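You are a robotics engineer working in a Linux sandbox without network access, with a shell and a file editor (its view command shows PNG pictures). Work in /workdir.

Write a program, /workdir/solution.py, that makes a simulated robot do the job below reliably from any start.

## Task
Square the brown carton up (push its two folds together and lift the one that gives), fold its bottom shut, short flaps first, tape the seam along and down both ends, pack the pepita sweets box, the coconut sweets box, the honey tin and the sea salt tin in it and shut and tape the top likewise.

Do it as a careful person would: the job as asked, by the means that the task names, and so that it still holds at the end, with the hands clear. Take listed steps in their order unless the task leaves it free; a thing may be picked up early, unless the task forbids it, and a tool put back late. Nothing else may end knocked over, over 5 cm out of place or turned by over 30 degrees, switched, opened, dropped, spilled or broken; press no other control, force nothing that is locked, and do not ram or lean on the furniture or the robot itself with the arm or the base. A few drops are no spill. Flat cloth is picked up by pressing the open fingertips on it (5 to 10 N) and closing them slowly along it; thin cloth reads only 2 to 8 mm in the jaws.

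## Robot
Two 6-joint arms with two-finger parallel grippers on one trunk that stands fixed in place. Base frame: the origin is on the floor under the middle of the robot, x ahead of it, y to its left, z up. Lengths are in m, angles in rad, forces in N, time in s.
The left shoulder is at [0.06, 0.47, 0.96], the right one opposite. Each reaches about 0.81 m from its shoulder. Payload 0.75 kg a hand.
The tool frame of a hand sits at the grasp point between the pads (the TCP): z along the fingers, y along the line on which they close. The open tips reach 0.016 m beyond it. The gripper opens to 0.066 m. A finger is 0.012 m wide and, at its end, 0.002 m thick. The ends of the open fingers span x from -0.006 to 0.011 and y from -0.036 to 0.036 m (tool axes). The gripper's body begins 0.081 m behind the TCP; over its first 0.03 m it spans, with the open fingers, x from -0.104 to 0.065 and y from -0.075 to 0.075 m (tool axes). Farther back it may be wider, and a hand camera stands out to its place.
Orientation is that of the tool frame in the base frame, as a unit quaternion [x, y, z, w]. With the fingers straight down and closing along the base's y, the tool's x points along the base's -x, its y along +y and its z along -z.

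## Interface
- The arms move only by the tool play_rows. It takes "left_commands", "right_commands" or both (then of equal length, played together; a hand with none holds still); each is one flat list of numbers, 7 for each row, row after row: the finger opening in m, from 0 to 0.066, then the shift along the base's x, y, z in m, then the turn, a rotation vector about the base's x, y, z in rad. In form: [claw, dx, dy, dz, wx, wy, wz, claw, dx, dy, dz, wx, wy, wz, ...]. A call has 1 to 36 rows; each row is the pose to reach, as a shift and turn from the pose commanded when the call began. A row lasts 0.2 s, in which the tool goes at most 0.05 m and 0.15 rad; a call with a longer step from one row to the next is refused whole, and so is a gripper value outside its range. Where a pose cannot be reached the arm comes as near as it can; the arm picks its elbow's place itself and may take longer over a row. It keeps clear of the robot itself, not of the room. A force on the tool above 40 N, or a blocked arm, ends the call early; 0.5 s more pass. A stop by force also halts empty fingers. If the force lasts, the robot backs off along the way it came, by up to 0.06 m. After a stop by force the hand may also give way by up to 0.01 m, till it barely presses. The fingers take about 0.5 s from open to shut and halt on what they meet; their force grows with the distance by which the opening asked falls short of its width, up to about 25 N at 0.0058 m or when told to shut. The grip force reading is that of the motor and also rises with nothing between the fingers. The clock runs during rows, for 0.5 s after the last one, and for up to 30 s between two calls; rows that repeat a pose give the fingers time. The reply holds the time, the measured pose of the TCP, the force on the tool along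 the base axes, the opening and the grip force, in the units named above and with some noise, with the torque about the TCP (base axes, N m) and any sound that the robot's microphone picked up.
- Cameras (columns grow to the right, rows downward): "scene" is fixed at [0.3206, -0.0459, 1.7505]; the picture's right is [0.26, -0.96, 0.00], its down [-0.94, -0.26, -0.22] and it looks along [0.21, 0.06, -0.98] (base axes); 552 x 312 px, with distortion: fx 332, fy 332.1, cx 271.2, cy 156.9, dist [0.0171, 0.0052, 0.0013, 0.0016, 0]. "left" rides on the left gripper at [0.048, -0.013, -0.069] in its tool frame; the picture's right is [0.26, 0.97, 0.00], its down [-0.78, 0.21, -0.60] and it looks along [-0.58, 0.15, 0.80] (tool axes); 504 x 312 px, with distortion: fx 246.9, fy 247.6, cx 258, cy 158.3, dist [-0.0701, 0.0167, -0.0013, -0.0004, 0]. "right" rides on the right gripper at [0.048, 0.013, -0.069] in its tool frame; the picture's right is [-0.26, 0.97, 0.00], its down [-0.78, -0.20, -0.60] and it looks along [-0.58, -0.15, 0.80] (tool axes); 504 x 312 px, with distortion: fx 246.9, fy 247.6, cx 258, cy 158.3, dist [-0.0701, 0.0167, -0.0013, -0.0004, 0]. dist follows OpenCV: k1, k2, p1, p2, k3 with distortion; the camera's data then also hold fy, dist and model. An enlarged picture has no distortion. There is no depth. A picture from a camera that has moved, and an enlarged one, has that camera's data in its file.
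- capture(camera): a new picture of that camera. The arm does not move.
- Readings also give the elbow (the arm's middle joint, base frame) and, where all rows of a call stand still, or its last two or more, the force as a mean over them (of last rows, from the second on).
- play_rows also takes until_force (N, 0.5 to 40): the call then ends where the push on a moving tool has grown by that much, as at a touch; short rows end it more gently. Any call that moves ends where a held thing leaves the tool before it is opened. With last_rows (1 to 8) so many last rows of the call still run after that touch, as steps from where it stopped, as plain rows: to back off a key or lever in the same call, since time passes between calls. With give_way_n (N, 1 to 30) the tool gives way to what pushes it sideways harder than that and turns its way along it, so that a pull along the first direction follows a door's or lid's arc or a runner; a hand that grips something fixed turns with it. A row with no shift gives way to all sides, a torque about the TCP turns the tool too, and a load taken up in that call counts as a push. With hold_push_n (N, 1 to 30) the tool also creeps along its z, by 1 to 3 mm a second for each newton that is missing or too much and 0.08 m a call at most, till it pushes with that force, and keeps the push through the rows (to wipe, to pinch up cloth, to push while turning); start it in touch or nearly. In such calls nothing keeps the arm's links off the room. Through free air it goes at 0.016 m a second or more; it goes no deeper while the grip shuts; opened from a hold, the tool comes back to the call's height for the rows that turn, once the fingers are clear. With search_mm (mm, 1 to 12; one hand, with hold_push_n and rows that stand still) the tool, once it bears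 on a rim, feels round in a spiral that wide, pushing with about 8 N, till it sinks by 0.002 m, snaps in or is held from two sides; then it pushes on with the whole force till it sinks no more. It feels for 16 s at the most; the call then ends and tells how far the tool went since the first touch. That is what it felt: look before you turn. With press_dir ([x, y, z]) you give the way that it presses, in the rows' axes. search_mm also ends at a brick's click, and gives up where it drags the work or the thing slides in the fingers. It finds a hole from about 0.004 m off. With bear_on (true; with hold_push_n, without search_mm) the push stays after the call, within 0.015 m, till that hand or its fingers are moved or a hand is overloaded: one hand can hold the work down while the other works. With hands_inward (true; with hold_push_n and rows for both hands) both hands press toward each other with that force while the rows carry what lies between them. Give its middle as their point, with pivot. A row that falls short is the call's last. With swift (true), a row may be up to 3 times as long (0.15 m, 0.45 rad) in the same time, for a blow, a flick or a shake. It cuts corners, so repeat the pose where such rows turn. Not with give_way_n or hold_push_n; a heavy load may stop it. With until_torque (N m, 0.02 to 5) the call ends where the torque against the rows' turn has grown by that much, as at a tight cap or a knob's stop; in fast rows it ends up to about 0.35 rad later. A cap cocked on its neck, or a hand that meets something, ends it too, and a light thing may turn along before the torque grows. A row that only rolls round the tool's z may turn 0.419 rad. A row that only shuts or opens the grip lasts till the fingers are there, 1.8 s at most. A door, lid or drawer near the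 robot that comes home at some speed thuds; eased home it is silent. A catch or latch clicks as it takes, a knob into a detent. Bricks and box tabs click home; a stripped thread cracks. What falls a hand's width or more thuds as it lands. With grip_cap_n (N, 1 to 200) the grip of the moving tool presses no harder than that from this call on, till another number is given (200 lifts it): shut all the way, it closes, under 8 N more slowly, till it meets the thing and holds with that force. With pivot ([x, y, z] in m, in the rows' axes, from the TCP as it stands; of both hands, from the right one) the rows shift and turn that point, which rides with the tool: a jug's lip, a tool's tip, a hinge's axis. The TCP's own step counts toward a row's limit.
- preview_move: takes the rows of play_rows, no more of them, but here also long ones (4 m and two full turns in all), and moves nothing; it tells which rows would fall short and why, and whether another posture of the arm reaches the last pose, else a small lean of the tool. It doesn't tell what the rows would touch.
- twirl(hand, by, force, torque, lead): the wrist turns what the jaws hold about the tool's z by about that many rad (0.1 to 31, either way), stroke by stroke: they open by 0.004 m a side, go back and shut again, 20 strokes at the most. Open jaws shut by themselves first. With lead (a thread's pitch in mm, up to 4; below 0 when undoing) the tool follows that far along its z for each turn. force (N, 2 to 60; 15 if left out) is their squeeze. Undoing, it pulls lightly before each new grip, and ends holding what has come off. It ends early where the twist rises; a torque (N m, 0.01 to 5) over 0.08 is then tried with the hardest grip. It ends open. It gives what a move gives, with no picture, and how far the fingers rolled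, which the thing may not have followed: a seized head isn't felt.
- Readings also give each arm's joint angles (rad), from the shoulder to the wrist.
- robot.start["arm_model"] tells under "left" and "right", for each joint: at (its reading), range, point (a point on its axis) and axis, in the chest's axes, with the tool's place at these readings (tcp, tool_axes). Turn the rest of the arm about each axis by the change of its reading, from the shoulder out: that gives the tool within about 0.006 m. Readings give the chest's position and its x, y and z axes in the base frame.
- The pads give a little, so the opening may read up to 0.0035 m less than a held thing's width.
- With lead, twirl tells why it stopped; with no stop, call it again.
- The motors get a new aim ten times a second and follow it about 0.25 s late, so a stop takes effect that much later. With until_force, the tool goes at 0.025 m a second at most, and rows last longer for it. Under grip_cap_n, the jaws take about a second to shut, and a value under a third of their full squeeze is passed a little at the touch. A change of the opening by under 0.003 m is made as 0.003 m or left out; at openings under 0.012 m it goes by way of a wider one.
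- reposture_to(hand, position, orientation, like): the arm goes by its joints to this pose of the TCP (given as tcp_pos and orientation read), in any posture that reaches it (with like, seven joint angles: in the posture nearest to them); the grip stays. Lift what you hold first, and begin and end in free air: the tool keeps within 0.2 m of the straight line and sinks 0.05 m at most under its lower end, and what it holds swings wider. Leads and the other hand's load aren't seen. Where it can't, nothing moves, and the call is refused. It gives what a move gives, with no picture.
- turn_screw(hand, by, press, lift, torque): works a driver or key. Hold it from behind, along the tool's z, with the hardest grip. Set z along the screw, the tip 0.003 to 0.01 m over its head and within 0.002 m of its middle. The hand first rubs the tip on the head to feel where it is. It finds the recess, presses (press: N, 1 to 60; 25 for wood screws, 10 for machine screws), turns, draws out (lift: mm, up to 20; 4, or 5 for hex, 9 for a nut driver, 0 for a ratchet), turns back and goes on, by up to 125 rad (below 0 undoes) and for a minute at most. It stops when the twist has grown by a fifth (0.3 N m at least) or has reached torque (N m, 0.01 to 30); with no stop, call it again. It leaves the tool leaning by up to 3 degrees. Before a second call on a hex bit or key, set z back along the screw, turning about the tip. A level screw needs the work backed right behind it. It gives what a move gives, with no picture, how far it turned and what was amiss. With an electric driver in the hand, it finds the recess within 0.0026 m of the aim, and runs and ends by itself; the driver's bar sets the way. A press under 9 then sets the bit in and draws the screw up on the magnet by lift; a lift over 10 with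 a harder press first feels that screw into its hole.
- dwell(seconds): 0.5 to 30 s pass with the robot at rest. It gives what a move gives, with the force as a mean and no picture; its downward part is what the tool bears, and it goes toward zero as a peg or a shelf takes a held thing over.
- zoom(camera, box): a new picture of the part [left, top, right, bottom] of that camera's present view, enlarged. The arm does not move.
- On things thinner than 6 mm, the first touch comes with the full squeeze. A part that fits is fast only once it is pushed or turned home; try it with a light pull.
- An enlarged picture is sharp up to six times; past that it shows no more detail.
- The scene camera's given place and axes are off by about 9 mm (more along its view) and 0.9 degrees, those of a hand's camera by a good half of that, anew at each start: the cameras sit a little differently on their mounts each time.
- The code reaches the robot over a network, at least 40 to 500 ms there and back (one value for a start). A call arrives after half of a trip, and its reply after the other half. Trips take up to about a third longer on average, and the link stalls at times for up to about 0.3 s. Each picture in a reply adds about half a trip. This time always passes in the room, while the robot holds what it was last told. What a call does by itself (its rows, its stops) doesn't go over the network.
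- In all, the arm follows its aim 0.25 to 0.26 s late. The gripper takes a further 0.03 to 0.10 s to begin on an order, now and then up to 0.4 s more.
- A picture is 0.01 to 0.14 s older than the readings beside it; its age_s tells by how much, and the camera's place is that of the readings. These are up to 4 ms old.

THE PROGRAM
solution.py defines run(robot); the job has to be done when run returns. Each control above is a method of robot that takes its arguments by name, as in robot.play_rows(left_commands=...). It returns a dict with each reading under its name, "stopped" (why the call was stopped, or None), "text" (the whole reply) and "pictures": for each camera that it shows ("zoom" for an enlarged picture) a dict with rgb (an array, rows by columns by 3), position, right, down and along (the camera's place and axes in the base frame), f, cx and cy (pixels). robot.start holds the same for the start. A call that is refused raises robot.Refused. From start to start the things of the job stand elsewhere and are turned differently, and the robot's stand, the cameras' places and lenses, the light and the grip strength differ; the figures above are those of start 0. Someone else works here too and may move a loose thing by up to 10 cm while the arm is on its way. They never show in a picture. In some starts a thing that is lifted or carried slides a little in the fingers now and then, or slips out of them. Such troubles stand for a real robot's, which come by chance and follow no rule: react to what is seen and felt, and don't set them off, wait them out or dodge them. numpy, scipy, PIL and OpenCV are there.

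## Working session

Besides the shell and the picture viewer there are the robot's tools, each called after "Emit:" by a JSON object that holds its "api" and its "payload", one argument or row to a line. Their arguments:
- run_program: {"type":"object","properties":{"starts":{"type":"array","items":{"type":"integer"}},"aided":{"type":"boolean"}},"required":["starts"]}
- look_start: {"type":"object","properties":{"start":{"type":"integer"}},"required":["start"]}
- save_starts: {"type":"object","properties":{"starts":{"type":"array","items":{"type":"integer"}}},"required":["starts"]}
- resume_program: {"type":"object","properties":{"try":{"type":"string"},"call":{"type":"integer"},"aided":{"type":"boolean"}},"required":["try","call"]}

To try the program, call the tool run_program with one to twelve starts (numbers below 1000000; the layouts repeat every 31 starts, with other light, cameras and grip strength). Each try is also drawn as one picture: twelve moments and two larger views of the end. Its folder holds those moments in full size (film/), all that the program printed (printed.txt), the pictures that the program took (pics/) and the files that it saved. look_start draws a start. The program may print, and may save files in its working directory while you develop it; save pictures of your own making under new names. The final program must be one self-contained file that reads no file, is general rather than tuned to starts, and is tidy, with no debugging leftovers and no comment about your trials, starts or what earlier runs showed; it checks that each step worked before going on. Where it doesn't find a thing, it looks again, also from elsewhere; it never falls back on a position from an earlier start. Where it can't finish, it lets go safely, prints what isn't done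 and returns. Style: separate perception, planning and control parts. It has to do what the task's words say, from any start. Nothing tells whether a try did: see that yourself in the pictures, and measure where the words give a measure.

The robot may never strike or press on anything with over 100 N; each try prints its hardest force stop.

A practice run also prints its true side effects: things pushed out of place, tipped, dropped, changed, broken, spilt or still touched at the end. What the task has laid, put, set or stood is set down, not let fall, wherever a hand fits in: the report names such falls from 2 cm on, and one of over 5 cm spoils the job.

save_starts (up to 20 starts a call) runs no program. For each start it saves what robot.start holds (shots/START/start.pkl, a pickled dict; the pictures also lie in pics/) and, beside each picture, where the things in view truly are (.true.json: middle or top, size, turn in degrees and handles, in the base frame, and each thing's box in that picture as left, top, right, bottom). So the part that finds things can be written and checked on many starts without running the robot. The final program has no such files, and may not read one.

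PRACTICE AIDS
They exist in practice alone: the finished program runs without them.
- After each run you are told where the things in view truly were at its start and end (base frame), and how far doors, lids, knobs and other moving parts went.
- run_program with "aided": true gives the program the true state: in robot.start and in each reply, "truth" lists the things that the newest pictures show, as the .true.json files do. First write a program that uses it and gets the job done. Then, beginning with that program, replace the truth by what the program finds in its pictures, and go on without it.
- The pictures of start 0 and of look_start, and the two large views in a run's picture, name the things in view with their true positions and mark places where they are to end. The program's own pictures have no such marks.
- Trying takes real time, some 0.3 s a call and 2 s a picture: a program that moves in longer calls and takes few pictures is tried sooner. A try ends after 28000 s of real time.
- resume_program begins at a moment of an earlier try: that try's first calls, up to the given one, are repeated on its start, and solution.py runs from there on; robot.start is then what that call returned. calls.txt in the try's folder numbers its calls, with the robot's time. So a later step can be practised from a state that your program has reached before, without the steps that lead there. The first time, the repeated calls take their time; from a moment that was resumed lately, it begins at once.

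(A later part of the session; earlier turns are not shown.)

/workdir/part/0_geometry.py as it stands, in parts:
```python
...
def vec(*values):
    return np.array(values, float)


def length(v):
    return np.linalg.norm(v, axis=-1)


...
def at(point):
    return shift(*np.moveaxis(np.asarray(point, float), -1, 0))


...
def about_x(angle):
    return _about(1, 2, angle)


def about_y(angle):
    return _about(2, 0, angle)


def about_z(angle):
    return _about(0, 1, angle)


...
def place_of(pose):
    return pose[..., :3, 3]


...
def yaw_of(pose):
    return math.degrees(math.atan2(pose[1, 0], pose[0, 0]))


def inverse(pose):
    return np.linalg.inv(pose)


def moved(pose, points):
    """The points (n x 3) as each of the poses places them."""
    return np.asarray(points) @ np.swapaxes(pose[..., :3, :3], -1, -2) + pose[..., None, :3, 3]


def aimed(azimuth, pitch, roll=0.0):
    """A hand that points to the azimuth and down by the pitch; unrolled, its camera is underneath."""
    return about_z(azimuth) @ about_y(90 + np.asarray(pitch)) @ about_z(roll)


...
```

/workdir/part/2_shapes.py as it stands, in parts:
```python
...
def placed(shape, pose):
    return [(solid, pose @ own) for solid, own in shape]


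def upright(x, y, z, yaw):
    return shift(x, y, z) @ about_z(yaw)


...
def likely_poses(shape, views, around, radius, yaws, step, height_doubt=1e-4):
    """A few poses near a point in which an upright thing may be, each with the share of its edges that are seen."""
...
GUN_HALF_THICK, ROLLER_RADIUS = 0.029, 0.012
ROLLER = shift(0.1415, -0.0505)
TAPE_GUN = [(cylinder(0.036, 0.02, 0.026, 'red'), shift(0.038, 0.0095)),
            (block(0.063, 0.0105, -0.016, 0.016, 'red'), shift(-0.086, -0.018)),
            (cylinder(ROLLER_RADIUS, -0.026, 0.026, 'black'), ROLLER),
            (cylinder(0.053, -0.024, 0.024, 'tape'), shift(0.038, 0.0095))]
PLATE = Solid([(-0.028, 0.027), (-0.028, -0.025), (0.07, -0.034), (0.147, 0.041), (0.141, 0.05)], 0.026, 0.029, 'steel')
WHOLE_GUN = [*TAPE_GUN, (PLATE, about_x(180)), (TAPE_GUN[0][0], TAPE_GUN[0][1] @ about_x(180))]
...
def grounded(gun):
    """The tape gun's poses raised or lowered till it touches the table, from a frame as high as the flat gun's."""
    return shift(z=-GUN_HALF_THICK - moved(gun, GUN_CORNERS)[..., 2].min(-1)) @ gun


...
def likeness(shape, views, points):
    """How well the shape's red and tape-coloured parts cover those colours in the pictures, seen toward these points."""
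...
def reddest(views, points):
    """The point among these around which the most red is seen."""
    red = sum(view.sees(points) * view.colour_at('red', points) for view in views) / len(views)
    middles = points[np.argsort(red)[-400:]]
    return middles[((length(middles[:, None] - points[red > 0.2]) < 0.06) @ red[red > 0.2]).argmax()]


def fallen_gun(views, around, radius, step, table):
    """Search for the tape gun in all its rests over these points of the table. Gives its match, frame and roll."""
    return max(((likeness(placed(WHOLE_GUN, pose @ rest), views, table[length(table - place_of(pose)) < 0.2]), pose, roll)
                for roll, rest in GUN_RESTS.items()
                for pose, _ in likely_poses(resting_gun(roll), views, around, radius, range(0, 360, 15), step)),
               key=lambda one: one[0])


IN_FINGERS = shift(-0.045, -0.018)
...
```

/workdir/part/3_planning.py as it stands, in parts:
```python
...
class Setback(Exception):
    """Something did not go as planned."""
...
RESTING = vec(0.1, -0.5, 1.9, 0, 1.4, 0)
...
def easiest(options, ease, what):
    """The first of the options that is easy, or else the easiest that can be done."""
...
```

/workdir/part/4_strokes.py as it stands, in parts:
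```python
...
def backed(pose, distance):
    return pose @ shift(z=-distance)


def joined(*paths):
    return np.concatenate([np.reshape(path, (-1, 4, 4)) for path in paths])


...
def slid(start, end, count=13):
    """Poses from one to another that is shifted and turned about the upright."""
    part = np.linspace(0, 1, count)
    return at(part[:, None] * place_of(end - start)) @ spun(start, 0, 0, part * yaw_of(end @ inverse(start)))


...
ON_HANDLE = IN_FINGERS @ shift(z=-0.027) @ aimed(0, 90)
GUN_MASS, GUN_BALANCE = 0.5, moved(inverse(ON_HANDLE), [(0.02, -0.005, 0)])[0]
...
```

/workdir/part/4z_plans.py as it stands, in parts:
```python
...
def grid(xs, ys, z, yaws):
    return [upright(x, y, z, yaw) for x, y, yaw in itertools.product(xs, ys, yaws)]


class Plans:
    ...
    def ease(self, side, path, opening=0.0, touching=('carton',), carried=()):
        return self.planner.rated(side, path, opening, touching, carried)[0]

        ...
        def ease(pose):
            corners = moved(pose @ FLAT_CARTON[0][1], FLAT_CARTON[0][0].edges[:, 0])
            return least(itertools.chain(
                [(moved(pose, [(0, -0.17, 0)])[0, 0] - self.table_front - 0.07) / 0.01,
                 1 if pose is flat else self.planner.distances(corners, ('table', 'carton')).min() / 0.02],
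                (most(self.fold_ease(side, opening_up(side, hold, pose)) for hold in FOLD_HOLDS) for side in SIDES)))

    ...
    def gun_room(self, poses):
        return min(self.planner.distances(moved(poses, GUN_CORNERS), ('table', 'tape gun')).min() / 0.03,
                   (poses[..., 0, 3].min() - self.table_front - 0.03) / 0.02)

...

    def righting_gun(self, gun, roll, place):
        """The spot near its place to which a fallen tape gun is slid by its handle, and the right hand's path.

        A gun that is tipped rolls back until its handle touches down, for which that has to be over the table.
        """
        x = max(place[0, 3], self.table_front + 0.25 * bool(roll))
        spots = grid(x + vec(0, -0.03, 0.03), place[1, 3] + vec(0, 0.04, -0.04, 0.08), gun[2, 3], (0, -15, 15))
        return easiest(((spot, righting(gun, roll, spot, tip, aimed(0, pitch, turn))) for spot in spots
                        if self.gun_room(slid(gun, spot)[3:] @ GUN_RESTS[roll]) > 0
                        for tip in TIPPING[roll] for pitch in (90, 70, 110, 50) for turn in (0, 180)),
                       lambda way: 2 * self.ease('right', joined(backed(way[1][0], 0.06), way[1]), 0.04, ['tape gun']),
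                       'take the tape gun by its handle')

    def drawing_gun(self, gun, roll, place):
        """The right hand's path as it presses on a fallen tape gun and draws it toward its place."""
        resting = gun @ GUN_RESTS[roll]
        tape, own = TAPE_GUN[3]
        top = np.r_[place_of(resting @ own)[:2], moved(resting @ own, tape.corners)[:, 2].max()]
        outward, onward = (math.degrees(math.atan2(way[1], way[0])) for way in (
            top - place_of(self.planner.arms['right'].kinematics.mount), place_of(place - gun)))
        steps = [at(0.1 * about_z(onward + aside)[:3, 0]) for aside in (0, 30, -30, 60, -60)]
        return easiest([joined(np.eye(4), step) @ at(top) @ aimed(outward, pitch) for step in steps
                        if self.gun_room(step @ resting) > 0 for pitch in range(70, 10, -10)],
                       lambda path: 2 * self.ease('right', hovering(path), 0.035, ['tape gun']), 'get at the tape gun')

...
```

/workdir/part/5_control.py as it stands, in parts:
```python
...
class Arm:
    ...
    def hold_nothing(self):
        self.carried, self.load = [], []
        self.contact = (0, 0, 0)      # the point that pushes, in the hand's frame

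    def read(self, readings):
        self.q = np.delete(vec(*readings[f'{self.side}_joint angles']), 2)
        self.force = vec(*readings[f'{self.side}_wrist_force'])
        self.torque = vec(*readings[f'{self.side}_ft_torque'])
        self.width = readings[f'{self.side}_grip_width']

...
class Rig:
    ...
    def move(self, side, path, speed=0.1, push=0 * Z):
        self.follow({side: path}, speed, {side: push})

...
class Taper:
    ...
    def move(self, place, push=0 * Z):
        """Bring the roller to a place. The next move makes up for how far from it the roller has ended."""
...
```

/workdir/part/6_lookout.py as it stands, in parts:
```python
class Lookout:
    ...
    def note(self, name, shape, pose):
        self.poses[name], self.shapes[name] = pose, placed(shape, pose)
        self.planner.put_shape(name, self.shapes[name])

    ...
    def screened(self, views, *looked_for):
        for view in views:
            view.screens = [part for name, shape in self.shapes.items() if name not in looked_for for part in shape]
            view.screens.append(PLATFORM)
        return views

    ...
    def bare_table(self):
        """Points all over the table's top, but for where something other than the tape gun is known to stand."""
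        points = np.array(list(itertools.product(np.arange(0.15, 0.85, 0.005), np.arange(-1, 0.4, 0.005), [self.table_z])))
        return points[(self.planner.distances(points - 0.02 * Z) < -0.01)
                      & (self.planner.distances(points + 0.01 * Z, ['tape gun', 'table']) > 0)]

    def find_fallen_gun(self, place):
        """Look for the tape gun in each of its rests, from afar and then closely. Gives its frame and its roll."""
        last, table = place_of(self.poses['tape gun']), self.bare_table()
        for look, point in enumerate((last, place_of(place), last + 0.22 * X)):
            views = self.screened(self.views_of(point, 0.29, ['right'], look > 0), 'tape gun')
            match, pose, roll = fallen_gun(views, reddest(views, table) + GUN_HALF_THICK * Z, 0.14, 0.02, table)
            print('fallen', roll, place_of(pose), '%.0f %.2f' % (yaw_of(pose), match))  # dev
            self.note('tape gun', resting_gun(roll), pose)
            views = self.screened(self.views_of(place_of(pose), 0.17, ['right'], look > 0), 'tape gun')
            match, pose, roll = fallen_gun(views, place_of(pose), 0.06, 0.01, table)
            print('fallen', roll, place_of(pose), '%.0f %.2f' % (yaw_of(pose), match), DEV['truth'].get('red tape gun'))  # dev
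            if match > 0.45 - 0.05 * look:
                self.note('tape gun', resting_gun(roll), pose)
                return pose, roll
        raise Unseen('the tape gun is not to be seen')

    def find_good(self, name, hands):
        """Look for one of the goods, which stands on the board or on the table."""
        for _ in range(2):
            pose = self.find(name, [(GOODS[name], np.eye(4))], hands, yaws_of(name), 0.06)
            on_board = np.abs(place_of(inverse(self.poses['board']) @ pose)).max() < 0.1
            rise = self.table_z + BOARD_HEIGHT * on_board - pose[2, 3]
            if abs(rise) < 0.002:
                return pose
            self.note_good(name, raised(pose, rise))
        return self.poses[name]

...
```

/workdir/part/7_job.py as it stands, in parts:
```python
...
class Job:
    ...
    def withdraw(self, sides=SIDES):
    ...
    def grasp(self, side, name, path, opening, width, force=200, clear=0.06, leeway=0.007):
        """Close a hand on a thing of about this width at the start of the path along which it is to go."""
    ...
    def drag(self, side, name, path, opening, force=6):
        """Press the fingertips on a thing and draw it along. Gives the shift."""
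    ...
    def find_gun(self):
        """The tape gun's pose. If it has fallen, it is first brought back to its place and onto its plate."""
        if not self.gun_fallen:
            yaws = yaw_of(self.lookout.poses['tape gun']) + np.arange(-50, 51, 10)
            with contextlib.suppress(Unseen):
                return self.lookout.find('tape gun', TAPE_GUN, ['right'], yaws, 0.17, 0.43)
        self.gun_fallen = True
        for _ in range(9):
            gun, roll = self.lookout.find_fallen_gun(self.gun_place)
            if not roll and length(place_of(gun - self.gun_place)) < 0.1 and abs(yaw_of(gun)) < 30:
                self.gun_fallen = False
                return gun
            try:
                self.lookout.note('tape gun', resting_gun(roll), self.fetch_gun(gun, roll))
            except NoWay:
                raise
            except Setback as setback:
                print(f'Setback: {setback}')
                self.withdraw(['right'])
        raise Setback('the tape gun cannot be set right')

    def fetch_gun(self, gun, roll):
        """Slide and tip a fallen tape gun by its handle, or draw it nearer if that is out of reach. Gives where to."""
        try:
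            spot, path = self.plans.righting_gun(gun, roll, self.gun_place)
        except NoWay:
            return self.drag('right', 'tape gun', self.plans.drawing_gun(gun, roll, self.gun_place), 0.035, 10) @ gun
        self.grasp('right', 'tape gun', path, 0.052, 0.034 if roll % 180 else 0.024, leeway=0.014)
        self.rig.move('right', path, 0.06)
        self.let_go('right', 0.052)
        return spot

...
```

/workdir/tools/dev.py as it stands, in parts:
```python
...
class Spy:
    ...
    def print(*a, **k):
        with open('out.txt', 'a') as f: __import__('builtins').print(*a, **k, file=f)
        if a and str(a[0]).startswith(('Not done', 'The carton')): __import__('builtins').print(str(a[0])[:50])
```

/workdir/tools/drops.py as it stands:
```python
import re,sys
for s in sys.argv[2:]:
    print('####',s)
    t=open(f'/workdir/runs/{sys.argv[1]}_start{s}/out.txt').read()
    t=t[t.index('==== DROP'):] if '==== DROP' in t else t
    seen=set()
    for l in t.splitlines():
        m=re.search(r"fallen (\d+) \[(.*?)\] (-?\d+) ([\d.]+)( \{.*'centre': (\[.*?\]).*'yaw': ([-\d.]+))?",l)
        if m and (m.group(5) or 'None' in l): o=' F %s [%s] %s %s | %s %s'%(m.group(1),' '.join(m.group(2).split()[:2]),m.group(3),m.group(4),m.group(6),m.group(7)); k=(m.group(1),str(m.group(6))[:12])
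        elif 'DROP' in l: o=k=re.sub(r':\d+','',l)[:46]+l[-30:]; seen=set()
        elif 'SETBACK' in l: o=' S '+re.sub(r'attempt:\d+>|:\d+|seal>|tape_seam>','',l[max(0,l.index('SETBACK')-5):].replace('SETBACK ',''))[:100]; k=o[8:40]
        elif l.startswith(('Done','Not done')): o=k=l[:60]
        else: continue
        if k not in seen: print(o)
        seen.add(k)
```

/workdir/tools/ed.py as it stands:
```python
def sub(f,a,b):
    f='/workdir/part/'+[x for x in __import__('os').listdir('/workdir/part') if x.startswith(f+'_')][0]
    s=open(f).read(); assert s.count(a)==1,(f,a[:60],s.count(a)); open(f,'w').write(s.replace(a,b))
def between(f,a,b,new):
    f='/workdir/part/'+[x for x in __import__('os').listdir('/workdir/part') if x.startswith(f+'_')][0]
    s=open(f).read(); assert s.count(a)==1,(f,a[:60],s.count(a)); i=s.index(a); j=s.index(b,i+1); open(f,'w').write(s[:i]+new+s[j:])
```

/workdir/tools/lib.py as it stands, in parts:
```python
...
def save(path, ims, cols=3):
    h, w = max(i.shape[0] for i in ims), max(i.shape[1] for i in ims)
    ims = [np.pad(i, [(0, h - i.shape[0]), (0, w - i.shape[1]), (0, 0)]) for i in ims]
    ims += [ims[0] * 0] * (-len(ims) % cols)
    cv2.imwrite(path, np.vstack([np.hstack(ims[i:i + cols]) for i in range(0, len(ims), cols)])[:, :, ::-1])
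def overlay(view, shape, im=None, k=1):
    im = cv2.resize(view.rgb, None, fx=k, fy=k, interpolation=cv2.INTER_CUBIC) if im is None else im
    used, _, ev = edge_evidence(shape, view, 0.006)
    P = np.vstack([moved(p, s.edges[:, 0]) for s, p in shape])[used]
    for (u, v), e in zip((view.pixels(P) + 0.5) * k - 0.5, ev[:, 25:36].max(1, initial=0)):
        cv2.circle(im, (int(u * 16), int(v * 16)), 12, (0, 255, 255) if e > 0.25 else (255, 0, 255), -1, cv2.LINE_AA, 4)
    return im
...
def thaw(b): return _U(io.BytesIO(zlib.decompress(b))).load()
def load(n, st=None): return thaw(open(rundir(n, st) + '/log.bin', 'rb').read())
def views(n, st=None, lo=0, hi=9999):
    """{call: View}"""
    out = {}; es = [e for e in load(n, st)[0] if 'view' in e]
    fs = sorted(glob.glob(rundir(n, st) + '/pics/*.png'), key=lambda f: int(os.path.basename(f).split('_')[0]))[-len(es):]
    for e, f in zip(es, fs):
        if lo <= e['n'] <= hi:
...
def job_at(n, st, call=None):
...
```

View /tmp/a.png

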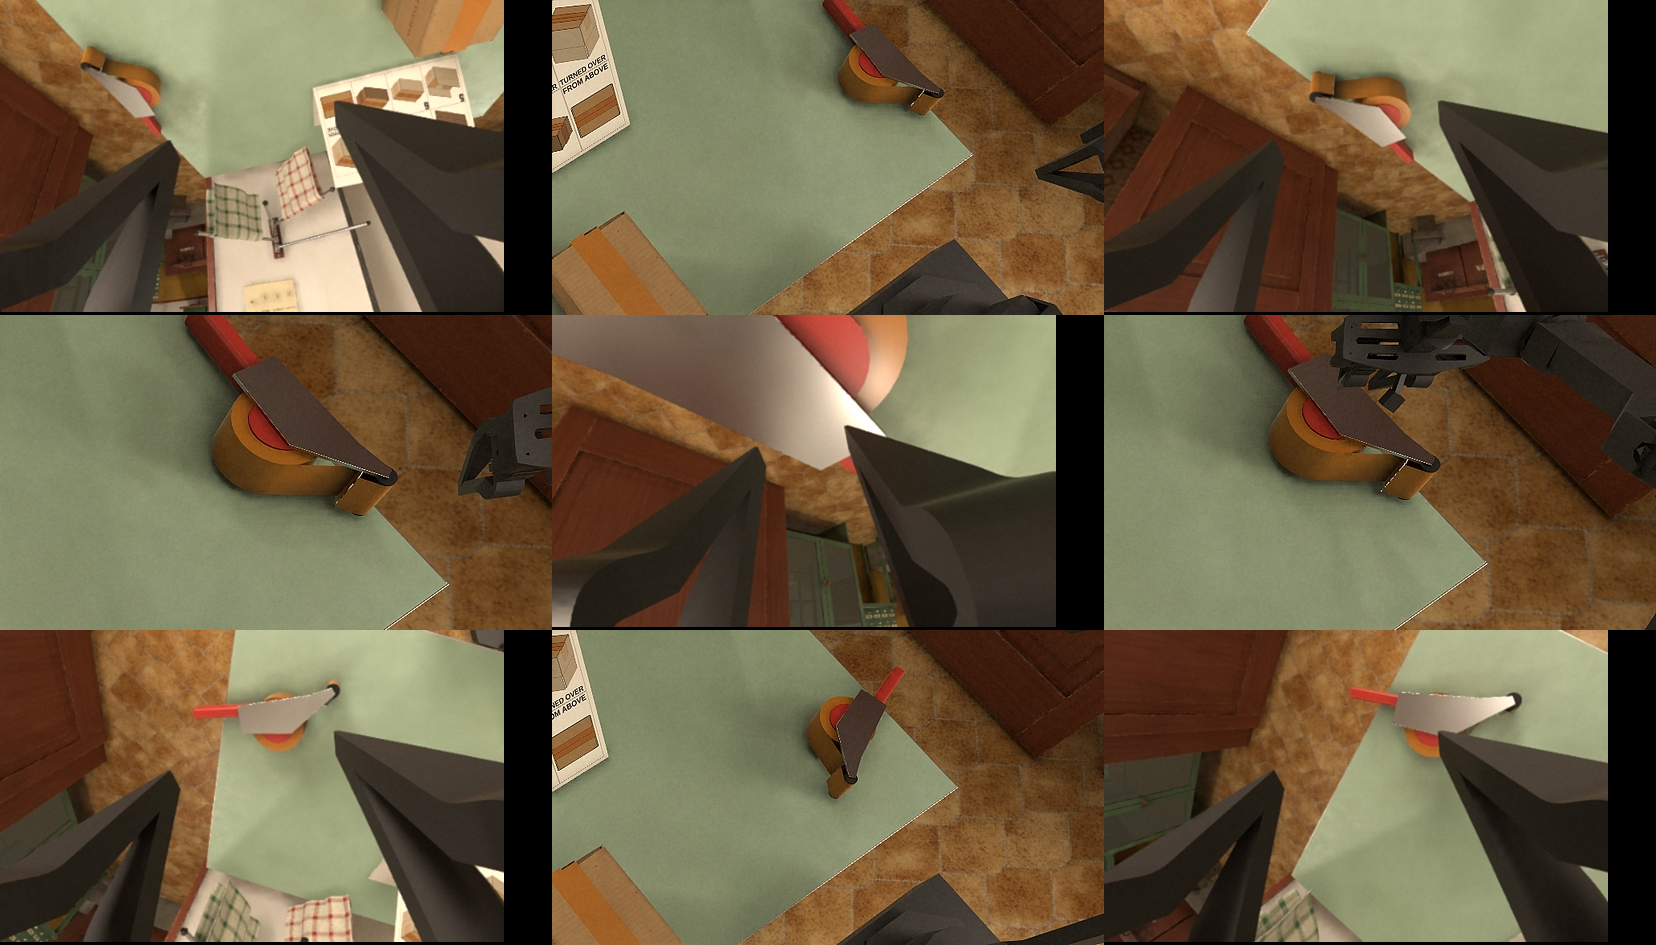

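```bash
cd /workdir && cat > /tmp/t20.py <<'EOF'
exec(open('/workdir/tools/lib.py').read())
V=views(94,22,436,462); print([(n,v.camera if hasattr(v,'camera') else '') for n,v in V.items()])
save('/tmp/a.png',[v.rgb for n,v in V.items()][:6])
log,marks=load(94,22)
for e in log:
    for t in e.get('truth',[]):
        if t['name']=='red tape gun' and 435<e['n'] and e['n']%12==0: print(e['n'],t['centre'],t['yaw'],t['tilt'],t['foot_top_z'],t['handles'])
job=thaw(marks[max(marks)])[0]; print(job.lookout.table_front, job.planner.boxes['table'][0][1], inverse(job.planner.boxes['table'][0][0])[:3,3], place_of(job.gun_place))
EOF
python3 /tmp/t20.py | cut -c1-200; sed -n '/^def fallen_gun/,/^def [a-z_]*(.*):$/p' part/2_shapes.py
```

```text
[(438, 'right'), (439, 'scene'), (442, 'right'), (443, 'scene'), (446, 'right'), (447, 'scene'), (450, 'right'), (451, 'scene'), (454, 'right'), (455, 'scene'), (458, 'right'), (459, 'scene')]
456 [0.556, -0.705, 0.817] -24.0 90 [0.661, 0.973] [[0.511, -0.685, 0.898]]
492 [0.556, -0.705, 0.817] -24.0 90 [0.661, 0.973] [[0.511, -0.685, 0.898]]
504 [0.556, -0.705, 0.817] -24.0 90 [0.661, 0.973] [[0.511, -0.685, 0.898]]
528 [0.556, -0.705, 0.817] -24.0 90 [0.661, 0.973] [[0.511, -0.685, 0.898]]
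552 [0.556, -0.705, 0.817] -24.0 90 [0.661, 0.973] [[0.511, -0.685, 0.898]]
564 [0.556, -0.705, 0.817] -24.0 90 [0.661, 0.973] [[0.511, -0.685, 0.898]]
576 [0.556, -0.705, 0.817] -24.0 90 [0.661, 0.973] [[0.511, -0.685, 0.898]]
588 [0.556, -0.705, 0.817] -24.0 90 [0.661, 0.973] [[0.511, -0.685, 0.898]]
612 [0.556, -0.705, 0.817] -24.0 90 [0.661, 0.973] [[0.511, -0.685, 0.898]]
624 [0.556, -0.705, 0.817] -24.0 90 [0.661, 0.973] [[0.511, -0.685, 0.898]]
648 [0.556, -0.705, 0.817] -24.0 90 [0.661, 0.973] [[0.511, -0.685, 0.898]]
0.28000000000000014 [0.56   0.605  0.3649] [ 0.84   -0.225   0.3649] [ 0.5124 -0.6614  0.7588]
def fallen_gun(views, around, radius, step, table):
    """Search for the tape gun in all its rests over these points of the table. Gives its match, frame and roll."""
    return max(((likeness(placed(WHOLE_GUN, pose @ rest), views, table[length(table - place_of(pose)) < 0.2]), pose, roll)
                for roll, rest in GUN_RESTS.items()
                for pose, _ in likely_poses(resting_gun(roll), views, around, radius, range(0, 360, 15), step)),
               key=lambda one: one[0])


IN_FINGERS = shift(-0.045, -0.018)


def given_way(swivel, tilt, *slide):
```

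View /tmp/a.png

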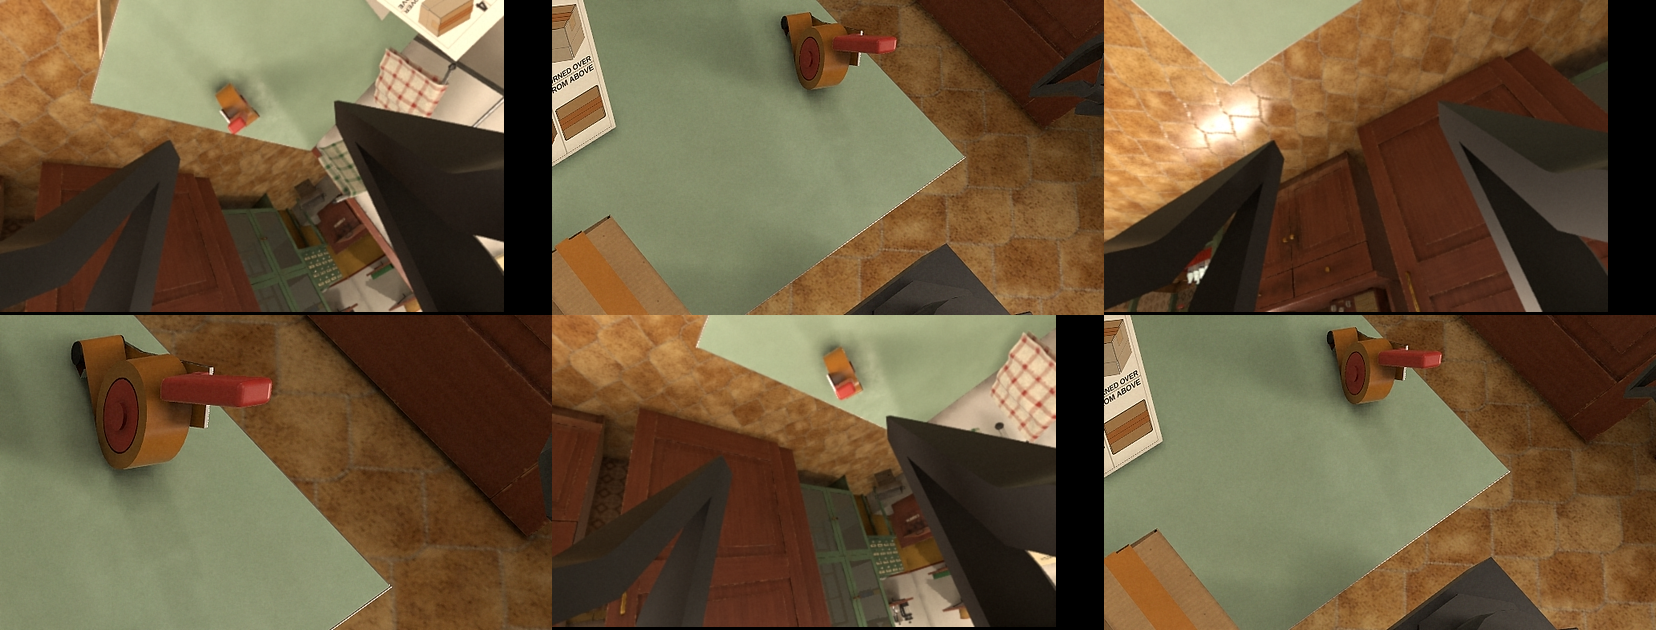

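```bash
cd /workdir && cat > /tmp/t20.py <<'EOF'
exec(open('/workdir/tools/lib.py').read())
print(place_of(ROLLER),ROLLER_RADIUS,place_of(ON_HANDLE),moved(ON_HANDLE,[GUN_BALANCE]))
V=views(94,22,436,462); job=job_at(94,22); L=job.lookout
vs=[V[n] for n in (438,439,443,446,447,450)]
for v in vs: v.screens=[]
out=[]
for roll,p in ((270,48),(90,69.6)):
    for yaw in (-24,):
        pose=upright(0.556,-0.705,0.817,yaw)@about_y(p)@about_x(roll)
        print(roll,p,moved(pose,[(-0.094,-0.018,0)]),[round(moved(q,s.corners)[:,2].min(),3) for s,q in placed(WHOLE_GUN,pose)])
        out+=[overlay(V[n],placed(WHOLE_GUN,pose)) for n in (443,447)]
save('/tmp/a.png',out,2)
EOF
python3 /tmp/t20.py | cut -c1-200; grep -n "GUN_RESTS\|resting_gun\|TIPPING\|roll %\|not roll\|bool(roll)" part/*.py | cut -c1-170
```

```text
[ 0.1415 -0.0505  0.    ] 0.012 [-0.045 -0.018 -0.027] [[ 0.02  -0.005 -0.   ]]
270 48 [[ 0.5108 -0.6849  0.8989]] [np.float64(0.746), np.float64(0.839), np.float64(0.734), np.float64(0.729), np.float64(0.735), np.float64(0.746)]
90 69.6 [[ 0.5107 -0.6848  0.8988]] [np.float64(0.749), np.float64(0.829), np.float64(0.655), np.float64(0.732), np.float64(0.665), np.float64(0.749)]
part/2_shapes.py:271:GUN_RESTS = {roll: grounded(about_y(pitch) @ about_x(roll))
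part/2_shapes.py:275:def resting_gun(roll):
part/2_shapes.py:278:    return placed({0: TAPE_GUN, 180: overturned}.get(roll, overturned[:2] + TAPE_GUN), GUN_RESTS[roll])
part/2_shapes.py:305:                for roll, rest in GUN_RESTS.items()
part/2_shapes.py:306:                for pose, _ in likely_poses(resting_gun(roll), views, around, radius, range(0, 360, 15), step)),
part/4_strokes.py:178:TIPPING = {0: [0], 90: [-50, -42], 180: [82, 75], 270: [50, 42]}
part/4_strokes.py:183:    rest = GUN_RESTS[roll]
part/4z_plans.py:154:        x = max(place[0, 3], self.table_front + 0.25 * bool(roll))
part/4z_plans.py:157:                        if self.gun_room(slid(gun, spot)[3:] @ GUN_RESTS[roll]) > 0
part/4z_plans.py:158:                        for tip in TIPPING[roll] for pitch in (90, 70, 110, 50) for turn in (0, 180)),
part/4z_plans.py:164:        resting = gun @ GUN_RESTS[roll]
part/6_lookout.py:127:            self.note('tape gun', resting_gun(roll), pose)
part/6_lookout.py:132:                self.note('tape gun', resting_gun(roll), pose)
part/7_job.py:107:            if not roll and length(place_of(gun - self.gun_place)) < 0.1 and abs(yaw_of(gun)) < 30:
part/7_job.py:111:                self.lookout.note('tape gun', resting_gun(roll), self.fetch_gun(gun, roll))
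part/7_job.py:125:        self.grasp('right', 'tape gun', path, 0.052, 0.034 if roll % 180 else 0.024, leeway=0.014)
```

View /tmp/a.png

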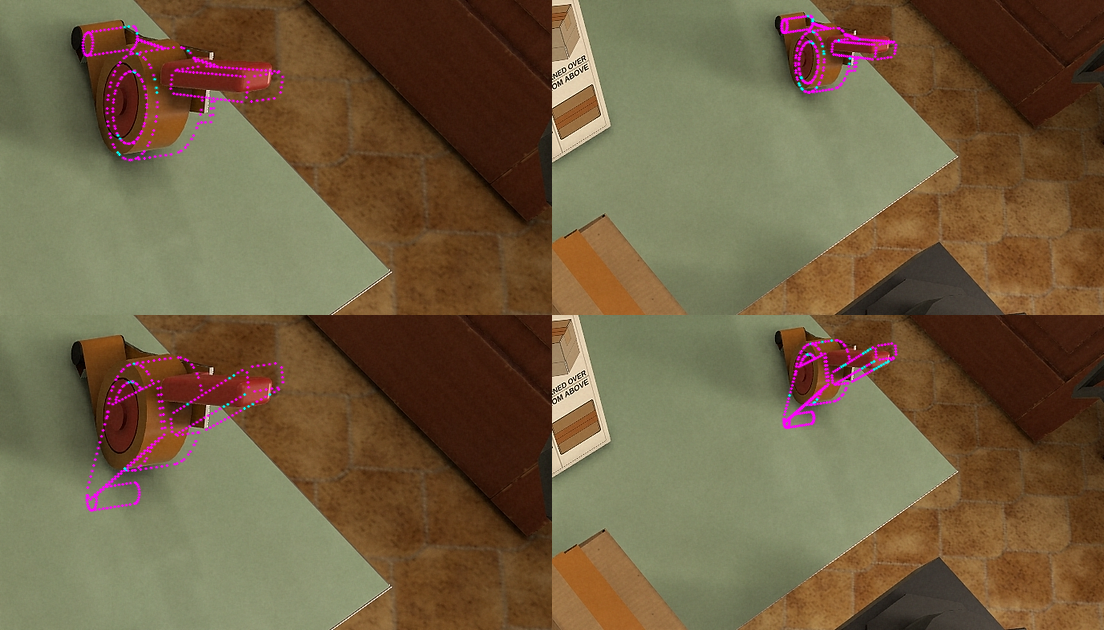

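```bash
cd /workdir && cat > /tmp/e1.py <<'EOF'
exec(open('/workdir/tools/ed.py').read())
between('2', '# A fallen tape gun may rest', 'def likeness', '''# The ways in which a fallen tape gun may rest: rolled about its handle, and then pitched.
GUN_RESTS = {rest: grounded(about_y(pitch) @ about_x(roll)) for rest, roll, pitch in (
    ('plate', 0, 0), ('belly', 90, -6.7), ('hub', 180, 0), ('back', 270, -21.6), ('nose', 270, 48))}


def resting_gun(rest):
    """The tape gun's shape as it is seen from above in one of its rests."""
    overturned = [(PLATE, about_x(180))] + [(solid, own @ about_x(180)) for solid, own in TAPE_GUN[1:]]
    return placed({'plate': TAPE_GUN, 'hub': overturned}.get(rest, overturned[:2] + TAPE_GUN), GUN_RESTS[rest])


''')
between('2', 'def fallen_gun', 'IN_FINGERS = ', '''def fallen_gun(views, around, radius, step, table):
    """Search for the tape gun in all its rests over these points of the table. Gives its match, frame and rest."""
    return max(((likeness(placed(WHOLE_GUN, pose @ own), views, table[length(table - place_of(pose)) < 0.2]), pose, rest)
                for rest, own in GUN_RESTS.items()
                for pose, _ in likely_poses(resting_gun(rest), views, around, radius, range(0, 360, 15), step)),
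               key=lambda one: one[0])


''')
EOF
python3 /tmp/e1.py; sed -n 172,188p part/4_strokes.py
```

```text
    foot = ROLLER @ shift(z=-GUN_HALF_THICK)
    lift = ROLLER_RADIUS * length(turns[:, :2, 2]) + 0.04 * (roll == 90)
    return gun @ foot @ shift(z=lift) @ turns @ inverse(foot)


# For each of the tape gun's rests: by how much it may be rolled on, so that it tips over toward its plate.
TIPPING = {0: [0], 90: [-50, -42], 180: [82, 75], 270: [50, 42]}


def righting(gun, roll, spot, tip, hand):
    """A hand's path as it holds the handle of a tape gun in one of its rests, slides it to a spot and tips it."""
    rest = GUN_RESTS[roll]
    hold = inverse(rest) @ at(place_of(rest @ IN_FINGERS) - vec(0.015, 0, 0.012)) @ hand
    return joined(slid(gun, spot) @ rest, spot @ grounded(about_x(np.linspace(0, tip, 7)) @ rest)) @ hold


def roller_at(x, z, pitch):
```

```bash
cd /workdir && cat > /tmp/t20.py <<'EOF'
exec(open('/workdir/tools/lib.py').read())
for st,lo,hi in ((20,314,600),(23,394,470)):
    log,marks=load(94,st); T={}; last=None
    for e in log:
        for t in e.get('truth',[]): T[t['name']]=t
        lf=T.get('carton leaflet',{}); k=(lf.get('centre'),lf.get('yaw'))
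        if k!=last: print(e['n'],'leaflet',k,e['where'][-40:]); last=k
        if lo<=e['n']<=hi and 'left_tcp_pos' in e and 'fetch' in e['where'] and e['where'].endswith(('move','grip')) and 'grasp' not in e['where'][-16:-4]+('' if e['where'].endswith('move') else 'x')[:0] or lo<=e['n']<=hi and 'fetch' in e['where'] and e['where'].endswith('grip'):
            g,p,push,_=e['arms']['right']; t=T['red tape gun']
            print(e['n'],e['where'][-18:],place_of(p).round(3),(place_of(p-g)*1e3).round(),p[:3,2].round(1),np.round(e['right_wrist_force']),e['right_grip_width'],t['centre'],t['yaw'],t['tilt'],(e['stopped'] or '')[:30])
EOF
python3 /tmp/t20.py | cut -c1-170
```

```text
0 leaflet (None, None) 
19 leaflet ([0.751, -0.165, 0.863], -85.0) k_around:2187>survey>hand_view>go>travel
343 28>grasp:2162>grip [ 0.41  -0.82   0.743] [-0. -2. -1.] [-0.3  0.2 -0.9] [ 4. -3. -0.] 0.0217 [0.372, -0.761, 0.757] 143.0 176 
344 etch_gun:2229>move [ 0.409 -0.71   0.743] [ -6.  -7. -68.] [ 0.3  0.  -0.9] [ 1. -1. -1.] 0.0217 [0.477, -0.717, 0.757] 4.0 176 
345 etch_gun:2229>move [ 0.414 -0.706  0.813] [-1. -3.  2.] [ 0.4  0.9 -0.2] [-1.  1. -0.] 0.0217 [0.48, -0.718, 0.797] -7.0 106 
346 0>let_go:2167>grip [ 0.414 -0.705  0.812] [-1. -3.  1.] [ 0.4  0.9 -0.2] [-2.  2.  0.] 0.0518 [0.473, -0.741, 0.791] -11.0 90 
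347 0>let_go:2168>move [ 0.394 -0.756  0.826] [-1.  1. -0.] [ 0.3  0.9 -0.2] [-2.  3. -0.] 0.0518 [0.468, -0.751, 0.794] -1.0 90 
365 28>grasp:2162>grip [ 0.383 -0.654  0.765] [-1. -0. -1.] [-0. -0. -1.] [1. 0. 3.] 0.0338 [0.432, -0.69, 0.779] -41.0 90 
366 etch_gun:2229>move [ 0.41  -0.729  0.771] [-1. -2. -0.] [ 0.   0.8 -0.6] [-2.  2. -1.] 0.0338 [0.475, -0.734, 0.779] -17.0 40 
367 0>let_go:2167>grip [ 0.41  -0.728  0.771] [-2. -1. -0.] [-0.   0.8 -0.6] [-1.  1.  0.] 0.0518 [0.477, -0.742, 0.759] -32.0 1 
368 0>let_go:2168>move [ 0.411 -0.774  0.811] [-1. -1.  1.] [ 0.   0.8 -0.6] [-3.  4.  0.] 0.0518 [0.477, -0.742, 0.759] -33.0 0 
386 28>grasp:2162>grip [ 0.415 -0.729  0.746] [ 0. -0. -1.] [ 0. -0. -1.] [ 1. -1.  2.] 0.0217 [0.477, -0.742, 0.759] -33.0 0 
387 etch_gun:2229>move [ 0.332 -0.739  0.746] [ 1.  0. -1.] [-0.  0. -1.] [ 2. -2. -4.] 0.0217 [0.395, -0.716, 0.759] 0.0 0 
388 0>let_go:2167>grip [ 0.333 -0.74   0.748] [ 1. -0.  1.] [ 0. -0. -1.] [ 2. -1. -1.] 0.0518 [0.395, -0.716, 0.759] 0.0 0 
389 0>let_go:2168>move [ 0.331 -0.74   0.807] [-0. -0. -0.] [-0.  0. -1.] [-2.  0. -0.] 0.0518 [0.395, -0.716, 0.759] 0.0 0 
487 28>grasp:2162>grip [ 0.632 -0.496  0.744] [ 0. -0. -0.] [ 0.  0. -1.] [ 2. -0.  4.] 0.0217 [0.566, -0.493, 0.757] -161.0 176 
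488 etch_gun:2229>move [ 0.428 -0.677  0.744] [  6.  10. -67.] [ 0. -0. -1.] [ 2. -1.  0.] 0.0217 [0.485, -0.709, 0.757] -19.0 176 
489 etch_gun:2229>move [ 0.421 -0.691  0.811] [-1. -3.  0.] [ 0.3  0.9 -0.3] [-2.  2.  1.] 0.0217 [0.48, -0.718, 0.797] -18.0 106 
490 0>let_go:2167>grip [ 0.42  -0.691  0.812] [-2. -4.  1.] [ 0.3  0.9 -0.3] [-1.  1.  1.] 0.0518 [0.479, -0.739, 0.791] -27.0 90 
491 0>let_go:2168>move [ 0.406 -0.744  0.827] [-1. -1.  1.] [ 0.3  0.9 -0.3] [-2.  3.  1.] 0.0518 [0.457, -0.729, 0.782] -26.0 90 
508 28>grasp:2162>grip [ 0.464 -0.566  0.745] [1. 0. 1.] [ 0.6 -0.1 -0.8] [-3. -1.  2.] 0.0217 [0.519, -0.588, 0.757] -11.0 176 
509 etch_gun:2229>move [ 0.413 -0.701  0.795] [ -2.   3. -17.] [ 0.6  0.5 -0.5] [-2.  0.  0.] 0.0217 [0.474, -0.717, 0.791] -3.0 135 
510 etch_gun:2229>move [ 0.414 -0.706  0.812] [-1. -2. -0.] [ 0.6  0.8 -0.1] [-1.  1. -1.] 0.0217 [0.476, -0.716, 0.796] -4.0 99 
511 0>let_go:2167>grip [ 0.414 -0.706  0.812] [-1. -2.  0.] [ 0.6  0.8 -0.1] [-0.  2.  1.] 0.0518 [0.468, -0.723, 0.789] -4.0 90 
512 0>let_go:2168>move [ 0.376 -0.75   0.819] [-0. -0.  1.] [ 0.6  0.8 -0.1] [-1.  2.  1.] 0.0518 [0.463, -0.729, 0.791] 6.0 90 
532 28>grasp:2162>grip [ 0.496 -0.514  0.743] [ 2.  0. -1.] [ 0.6  0.2 -0.8] [-2.  0.  2.] 0.0217 [0.558, -0.507, 0.757] 16.0 176 
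533 etch_gun:2229>move [ 0.414 -0.704  0.797] [ -1.   1. -14.] [ 0.7  0.5 -0.5] [-2.  0.  1.] 0.022 [0.476, -0.719, 0.79] -4.0 137 
534 etch_gun:2229>move [ 0.414 -0.707  0.813] [-1. -3.  2.] [ 0.7  0.8 -0.1] [-2.  1.  1.] 0.0217 [0.476, -0.716, 0.796] -6.0 99 
535 0>let_go:2167>grip [ 0.414 -0.707  0.813] [-1. -3.  1.] [ 0.7  0.8 -0.1] [-1.  1.  1.] 0.0518 [0.467, -0.726, 0.79] -5.0 90 
536 0>let_go:2168>move [ 0.377 -0.75   0.82 ] [ 1. -0.  2.] [ 0.6  0.8 -0.1] [-1.  2.  1.] 0.0518 [0.462, -0.732, 0.791] 4.0 90 
554 28>grasp:2162>grip [ 0.544 -0.482  0.743] [-0.  2. -1.] [ 0.5 -0.4 -0.8] [ 1. -0.  0.] 0.022 [0.574, -0.532, 0.757] -46.0 176 
555 etch_gun:2229>move [ 0.414 -0.702  0.795] [ -1.   3. -16.] [ 0.6  0.5 -0.5] [-0.  1. -0.] 0.0217 [0.477, -0.718, 0.791] -3.0 135 
556 etch_gun:2229>move [ 0.414 -0.707  0.813] [-1. -3.  1.] [ 0.7  0.8 -0.1] [-1.  0.  1.] 0.0217 [0.478, -0.718, 0.796] -3.0 99 
557 0>let_go:2167>grip [ 0.414 -0.707  0.812] [-1. -3.  1.] [ 0.6  0.8 -0.1] [-1.  2.  1.] 0.0518 [0.47, -0.73, 0.79] -2.0 90 
558 0>let_go:2168>move [ 0.376 -0.751  0.82 ] [-0. -1.  2.] [ 0.6  0.8 -0.1] [-1.  3.  1.] 0.0518 [0.468, -0.733, 0.791] 4.0 90 
560 leaflet ([0.81, -0.135, 0.863], -66.0) n_gun>views_of>hand_view>go>travel>swing
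580 28>grasp:2162>grip [ 0.577 -0.424  0.746] [ 0. -1. -1.] [ 0. -0. -1.] [ 3. -0.  2.] 0.0217 [0.639, -0.417, 0.759] -16.0 0 
581 etch_gun:2229>move [ 0.337 -0.728  0.746] [ 6. 11. -1.] [-0.  0. -1.] [-2.  2. -0.] 0.0217 [0.4, -0.706, 0.759] 0.0 0 
582 etch_gun:2229>move [ 0.332 -0.738  0.746] [ 1.  2. -1.] [-0. -0. -1.] [-2.  3.  1.] 0.0217 [0.394, -0.714, 0.759] 1.0 0 
583 0>let_go:2167>grip [ 0.331 -0.739  0.746] [-1.  1. -1.] [-0.  0. -1.] [-0.  2.  1.] 0.0518 [0.394, -0.714, 0.759] 1.0 0 
584 0>let_go:2168>move [ 0.331 -0.74   0.806] [-1. -0. -1.] [ 0. -0. -1.] [ 0.  1. -1.] 0.0518 [0.394, -0.714, 0.759] 1.0 0 
0 leaflet (None, None) 
19 leaflet ([0.795, -0.108, 0.863], -90.0) k_around:2187>survey>hand_view>go>travel
426 28>grasp:2162>grip [ 0.595 -0.667  0.745] [ 1. -0.  0.] [-0. -0. -1.] [-0. -1.  3.] 0.022 [0.537, -0.63, 0.757] 163.0 175 
427 etch_gun:2229>move [ 0.465 -0.596  0.744] [  0.  -5. -68.] [-0.  0. -1.] [ 0.  0. -1.] 0.0217 [0.536, -0.606, 0.757] 6.0 176 
428 etch_gun:2229>move [ 0.464 -0.594  0.812] [-1. -2.  0.] [ 0.   1.  -0.3] [-2.  1.  1.] 0.0217 [0.534, -0.612, 0.797] -3.0 106 
429 0>let_go:2167>grip [ 0.464 -0.594  0.813] [-1. -2.  1.] [ 0.   1.  -0.3] [-2.  1.  1.] 0.0517 [0.53, -0.627, 0.791] -4.0 90 
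430 0>let_go:2168>move [ 0.465 -0.65   0.828] [-0. -0.  1.] [ 0.   1.  -0.3] [-3.  2. -1.] 0.0518 [0.53, -0.635, 0.794] 6.0 90 
448 28>grasp:2162>grip [ 0.492 -0.479  0.766] [ 1.  0. -1.] [ 0.  0. -1.] [ 1. -0.  6.] 0.0337 [0.527, -0.533, 0.779] -59.0 90 
449 etch_gun:2229>move [ 0.46  -0.658  0.773] [-1. -1.  1.] [ 0.   0.7 -0.8] [-2.  1. -0.] 0.0337 [0.527, -0.668, 0.782] -15.0 48 
450 etch_gun:2229>move [ 0.46  -0.658  0.772] [-1. -2. -0.] [ 0.   0.8 -0.6] [-2.  1. -0.] 0.0337 [0.527, -0.67, 0.78] -17.0 40 
451 0>let_go:2167>grip [ 0.461 -0.657  0.772] [-1. -1. -0.] [ 0.   0.8 -0.6] [-3.  2. -0.] 0.0518 [0.53, -0.677, 0.767] -25.0 11 
452 0>let_go:2168>move [ 0.46  -0.703  0.812] [-1. -1.  1.] [ 0.   0.8 -0.6] [-3.  2.  1.] 0.0517 [0.524, -0.696, 0.759] -20.0 0 
```

```bash
cd /workdir && cat > /tmp/e1.py <<'EOF'
exec(open('/workdir/tools/ed.py').read())
between('4', "# For each of the tape gun's rests: by how", 'def roller_at', '''# For each of the tape gun's rests: by how much it may be swung about its hub and then rolled, to tip toward its plate.
TIPPING = {'plate': [(0, 0)], 'belly': [(0, -50), (0, -42)], 'hub': [(0, 82), (0, 75)], 'back': [(0, 50), (0, 42)],
           'nose': [(-70, 50), (-60, 0)]}


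def righting(gun, rest, spot, swing, roll, hand):
    """A hand's path as it holds the handle of a tape gun in one of its rests, slides it to a spot and tips it."""
    own = GUN_RESTS[rest]
    hold = inverse(own) @ at(place_of(own @ IN_FINGERS) - vec(0.015, 0, 0.012)) @ hand
    swung = grounded(own @ about_z(np.linspace(0, swing, 5 if swing else 1)))
    return joined(gun @ swung, slid(gun, spot) @ swung[-1],
                  spot @ grounded(about_x(np.linspace(0, roll, 7)) @ swung[-1])) @ hold


''')
between('4z', '    def righting_gun', '        tape, own = ', '''    def righting_gun(self, gun, rest, place):
        """The spot near its place to which a fallen tape gun is slid by its handle, and the right hand's path.

        A gun that is tipped rolls back until its handle touches down, for which that has to be over the table.
        """
        x = max(place[0, 3], self.table_front + 0.25 * (rest != 'plate'))
        spots = grid(x + vec(0, -0.03, 0.03), place[1, 3] + vec(0, 0.04, -0.04, 0.08), gun[2, 3], (0, -15, 15))
        return easiest(((spot, righting(gun, rest, spot, *tip, aimed(0, pitch, turn))) for spot in spots
                        if self.gun_room(slid(gun, spot)[3:] @ GUN_RESTS[rest]) > 0
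                        for tip in TIPPING[rest] for pitch in (90, 70, 110, 50) for turn in (0, 180)),
                       lambda way: 2 * self.ease('right', joined(backed(way[1][0], 0.06), way[1]), 0.04, ['tape gun']),
                       'take the tape gun by its handle')

    def drawing_gun(self, gun, rest, place):
        """The right hand's path as it presses on a fallen tape gun and draws it toward its place."""
        resting = gun @ GUN_RESTS[rest]
''')
s=open('/workdir/part/6_lookout.py').read()
i,j=s.index('    def find_fallen_gun'),s.index('    def find_good')
s=s[:i]+s[i:j].replace('roll','rest')+s[j:]; open('/workdir/part/6_lookout.py','w').write(s)
between('7', "            gun, roll = self.lookout.find_fallen_gun", '        self.rig.move(\'right\', path, 0.06)\n        self.let_go', '''            gun, rest = self.lookout.find_fallen_gun(self.gun_place)
            if rest == 'plate' and length(place_of(gun - self.gun_place)) < 0.1 and abs(yaw_of(gun)) < 30:
                self.gun_fallen = False
                return gun
            try:
                self.lookout.note('tape gun', GUN_IN_ANY_REST, self.fetch_gun(gun, rest))
            except NoWay:
                raise
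            except Setback as setback:
                print(f'Setback: {setback}')
            self.withdraw(['right'])
        raise Setback('the tape gun cannot be set right')

    def fetch_gun(self, gun, rest):
        """Slide and tip a fallen tape gun by its handle, or draw it nearer if that is out of reach. Gives where to."""
        try:
            spot, path = self.plans.righting_gun(gun, rest, self.gun_place)
        except NoWay:
            return self.drag('right', 'tape gun', self.plans.drawing_gun(gun, rest, self.gun_place), 0.035, 16) @ gun
        self.grasp('right', 'tape gun', path, 0.052, 0.024 if rest in ('plate', 'hub') else 0.034, leeway=0.014)
''')
sub('2', '''def likeness''', '''GUN_IN_ANY_REST = [part for rest in GUN_RESTS for part in resting_gun(rest)]


def likeness''')
EOF
python3 /tmp/e1.py; ls -t exp | head -8; grep -l "DROP\|dropped" exp/*.py; sed -i 's/F (\\d+)/F (\\w+)/; s/fallen (\\d+)/fallen (\\w+)/' tools/drops.py
cat > /tmp/t20.py <<'EOF'
exec(open('/workdir/tools/lib.py').read())
V=views(94,22,436,462); job=job_at(94,22); L=job.lookout; P=job.plans
for a in job.rig.arms.values(): a.q=a.goal_q=RESTING; a.hold_nothing()
table=L.bare_table()
for ns in ((438,439),(446,447),(454,455)):
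    vs=L.screened([V[n] for n in ns],'tape gun'); t=time.time()
    m,pose,rest=fallen_gun(vs,reddest(vs,table)+GUN_HALF_THICK*Z,0.14,0.02,table); print(m,rest,place_of(pose),yaw_of(pose),time.time()-t)
for yaw in (-24,40,100,170,-110):
  for x,y in ((0.556,-0.705),(0.5,-0.45),(0.62,-0.5)):
    g=upright(x,y,pose[2,3],yaw); L.note('tape gun',resting_gun('nose'),g)
    try: s,p=P.righting_gun(g,'nose',job.gun_place); print(yaw,x,y,place_of(s),p[0][:3,2].round(1),p[-1][:3,2].round(1))
    except Setback as e: print(yaw,x,y,e)
EOF
python3 /tmp/t20.py
```

```text
d2.py
d1.py
s7.py
r1.py
t2.py
slid.py
f2.py
f1.py
exp/d1.py
exp/d2.py
0.648194106720867 nose [ 0.5687 -0.7015  0.7588] -22.837208121703057 9.868299961090088
0.6860564376068273 nose [ 0.5692 -0.7016  0.7588] -23.146711151045608 9.406027555465698
0.22498725362502936 hub [ 0.6457 -0.7143  0.7588] -153.62622013296155 9.7233726978302
-24 0.556 -0.705 no room or reach to take the tape gun by its handle
-24 0.5 -0.45 [ 0.56   -0.5814  0.7588] [-0.3  0.1 -0.9] [ 0.6 -0.2 -0.8]
-24 0.62 -0.5 no room or reach to take the tape gun by its handle
40 0.556 -0.705 [ 0.53   -0.6614  0.7588] [-0.3 -0.2 -0.9] [ 0.8  0.5 -0.4]
40 0.5 -0.45 [ 0.53   -0.6614  0.7588] [-0.3 -0.2 -0.9] [ 0.8  0.5 -0.4]
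40 0.62 -0.5 [ 0.53   -0.6614  0.7588] [ 0.  0. -1.] [ 0.9  0.  -0.5]
100 0.556 -0.705 no room or reach to take the tape gun by its handle
100 0.5 -0.45 [ 0.53   -0.6614  0.7588] [ 0.1 -0.3 -0.9] [ 0.8  0.5 -0.4]
100 0.62 -0.5 no room or reach to take the tape gun by its handle
170 0.556 -0.705 no room or reach to take the tape gun by its handle
170 0.5 -0.45 no room or reach to take the tape gun by its handle
170 0.62 -0.5 no room or reach to take the tape gun by its handle
-110 0.556 -0.705 [ 0.56   -0.5814  0.7588] [ 0.1  0.3 -0.9] [ 0.6 -0.2 -0.8]
-110 0.5 -0.45 [ 0.56   -0.5814  0.7588] [ 0.1  0.3 -0.9] [ 0.6 -0.2 -0.8]
-110 0.62 -0.5 no room or reach to take the tape gun by its handle
```

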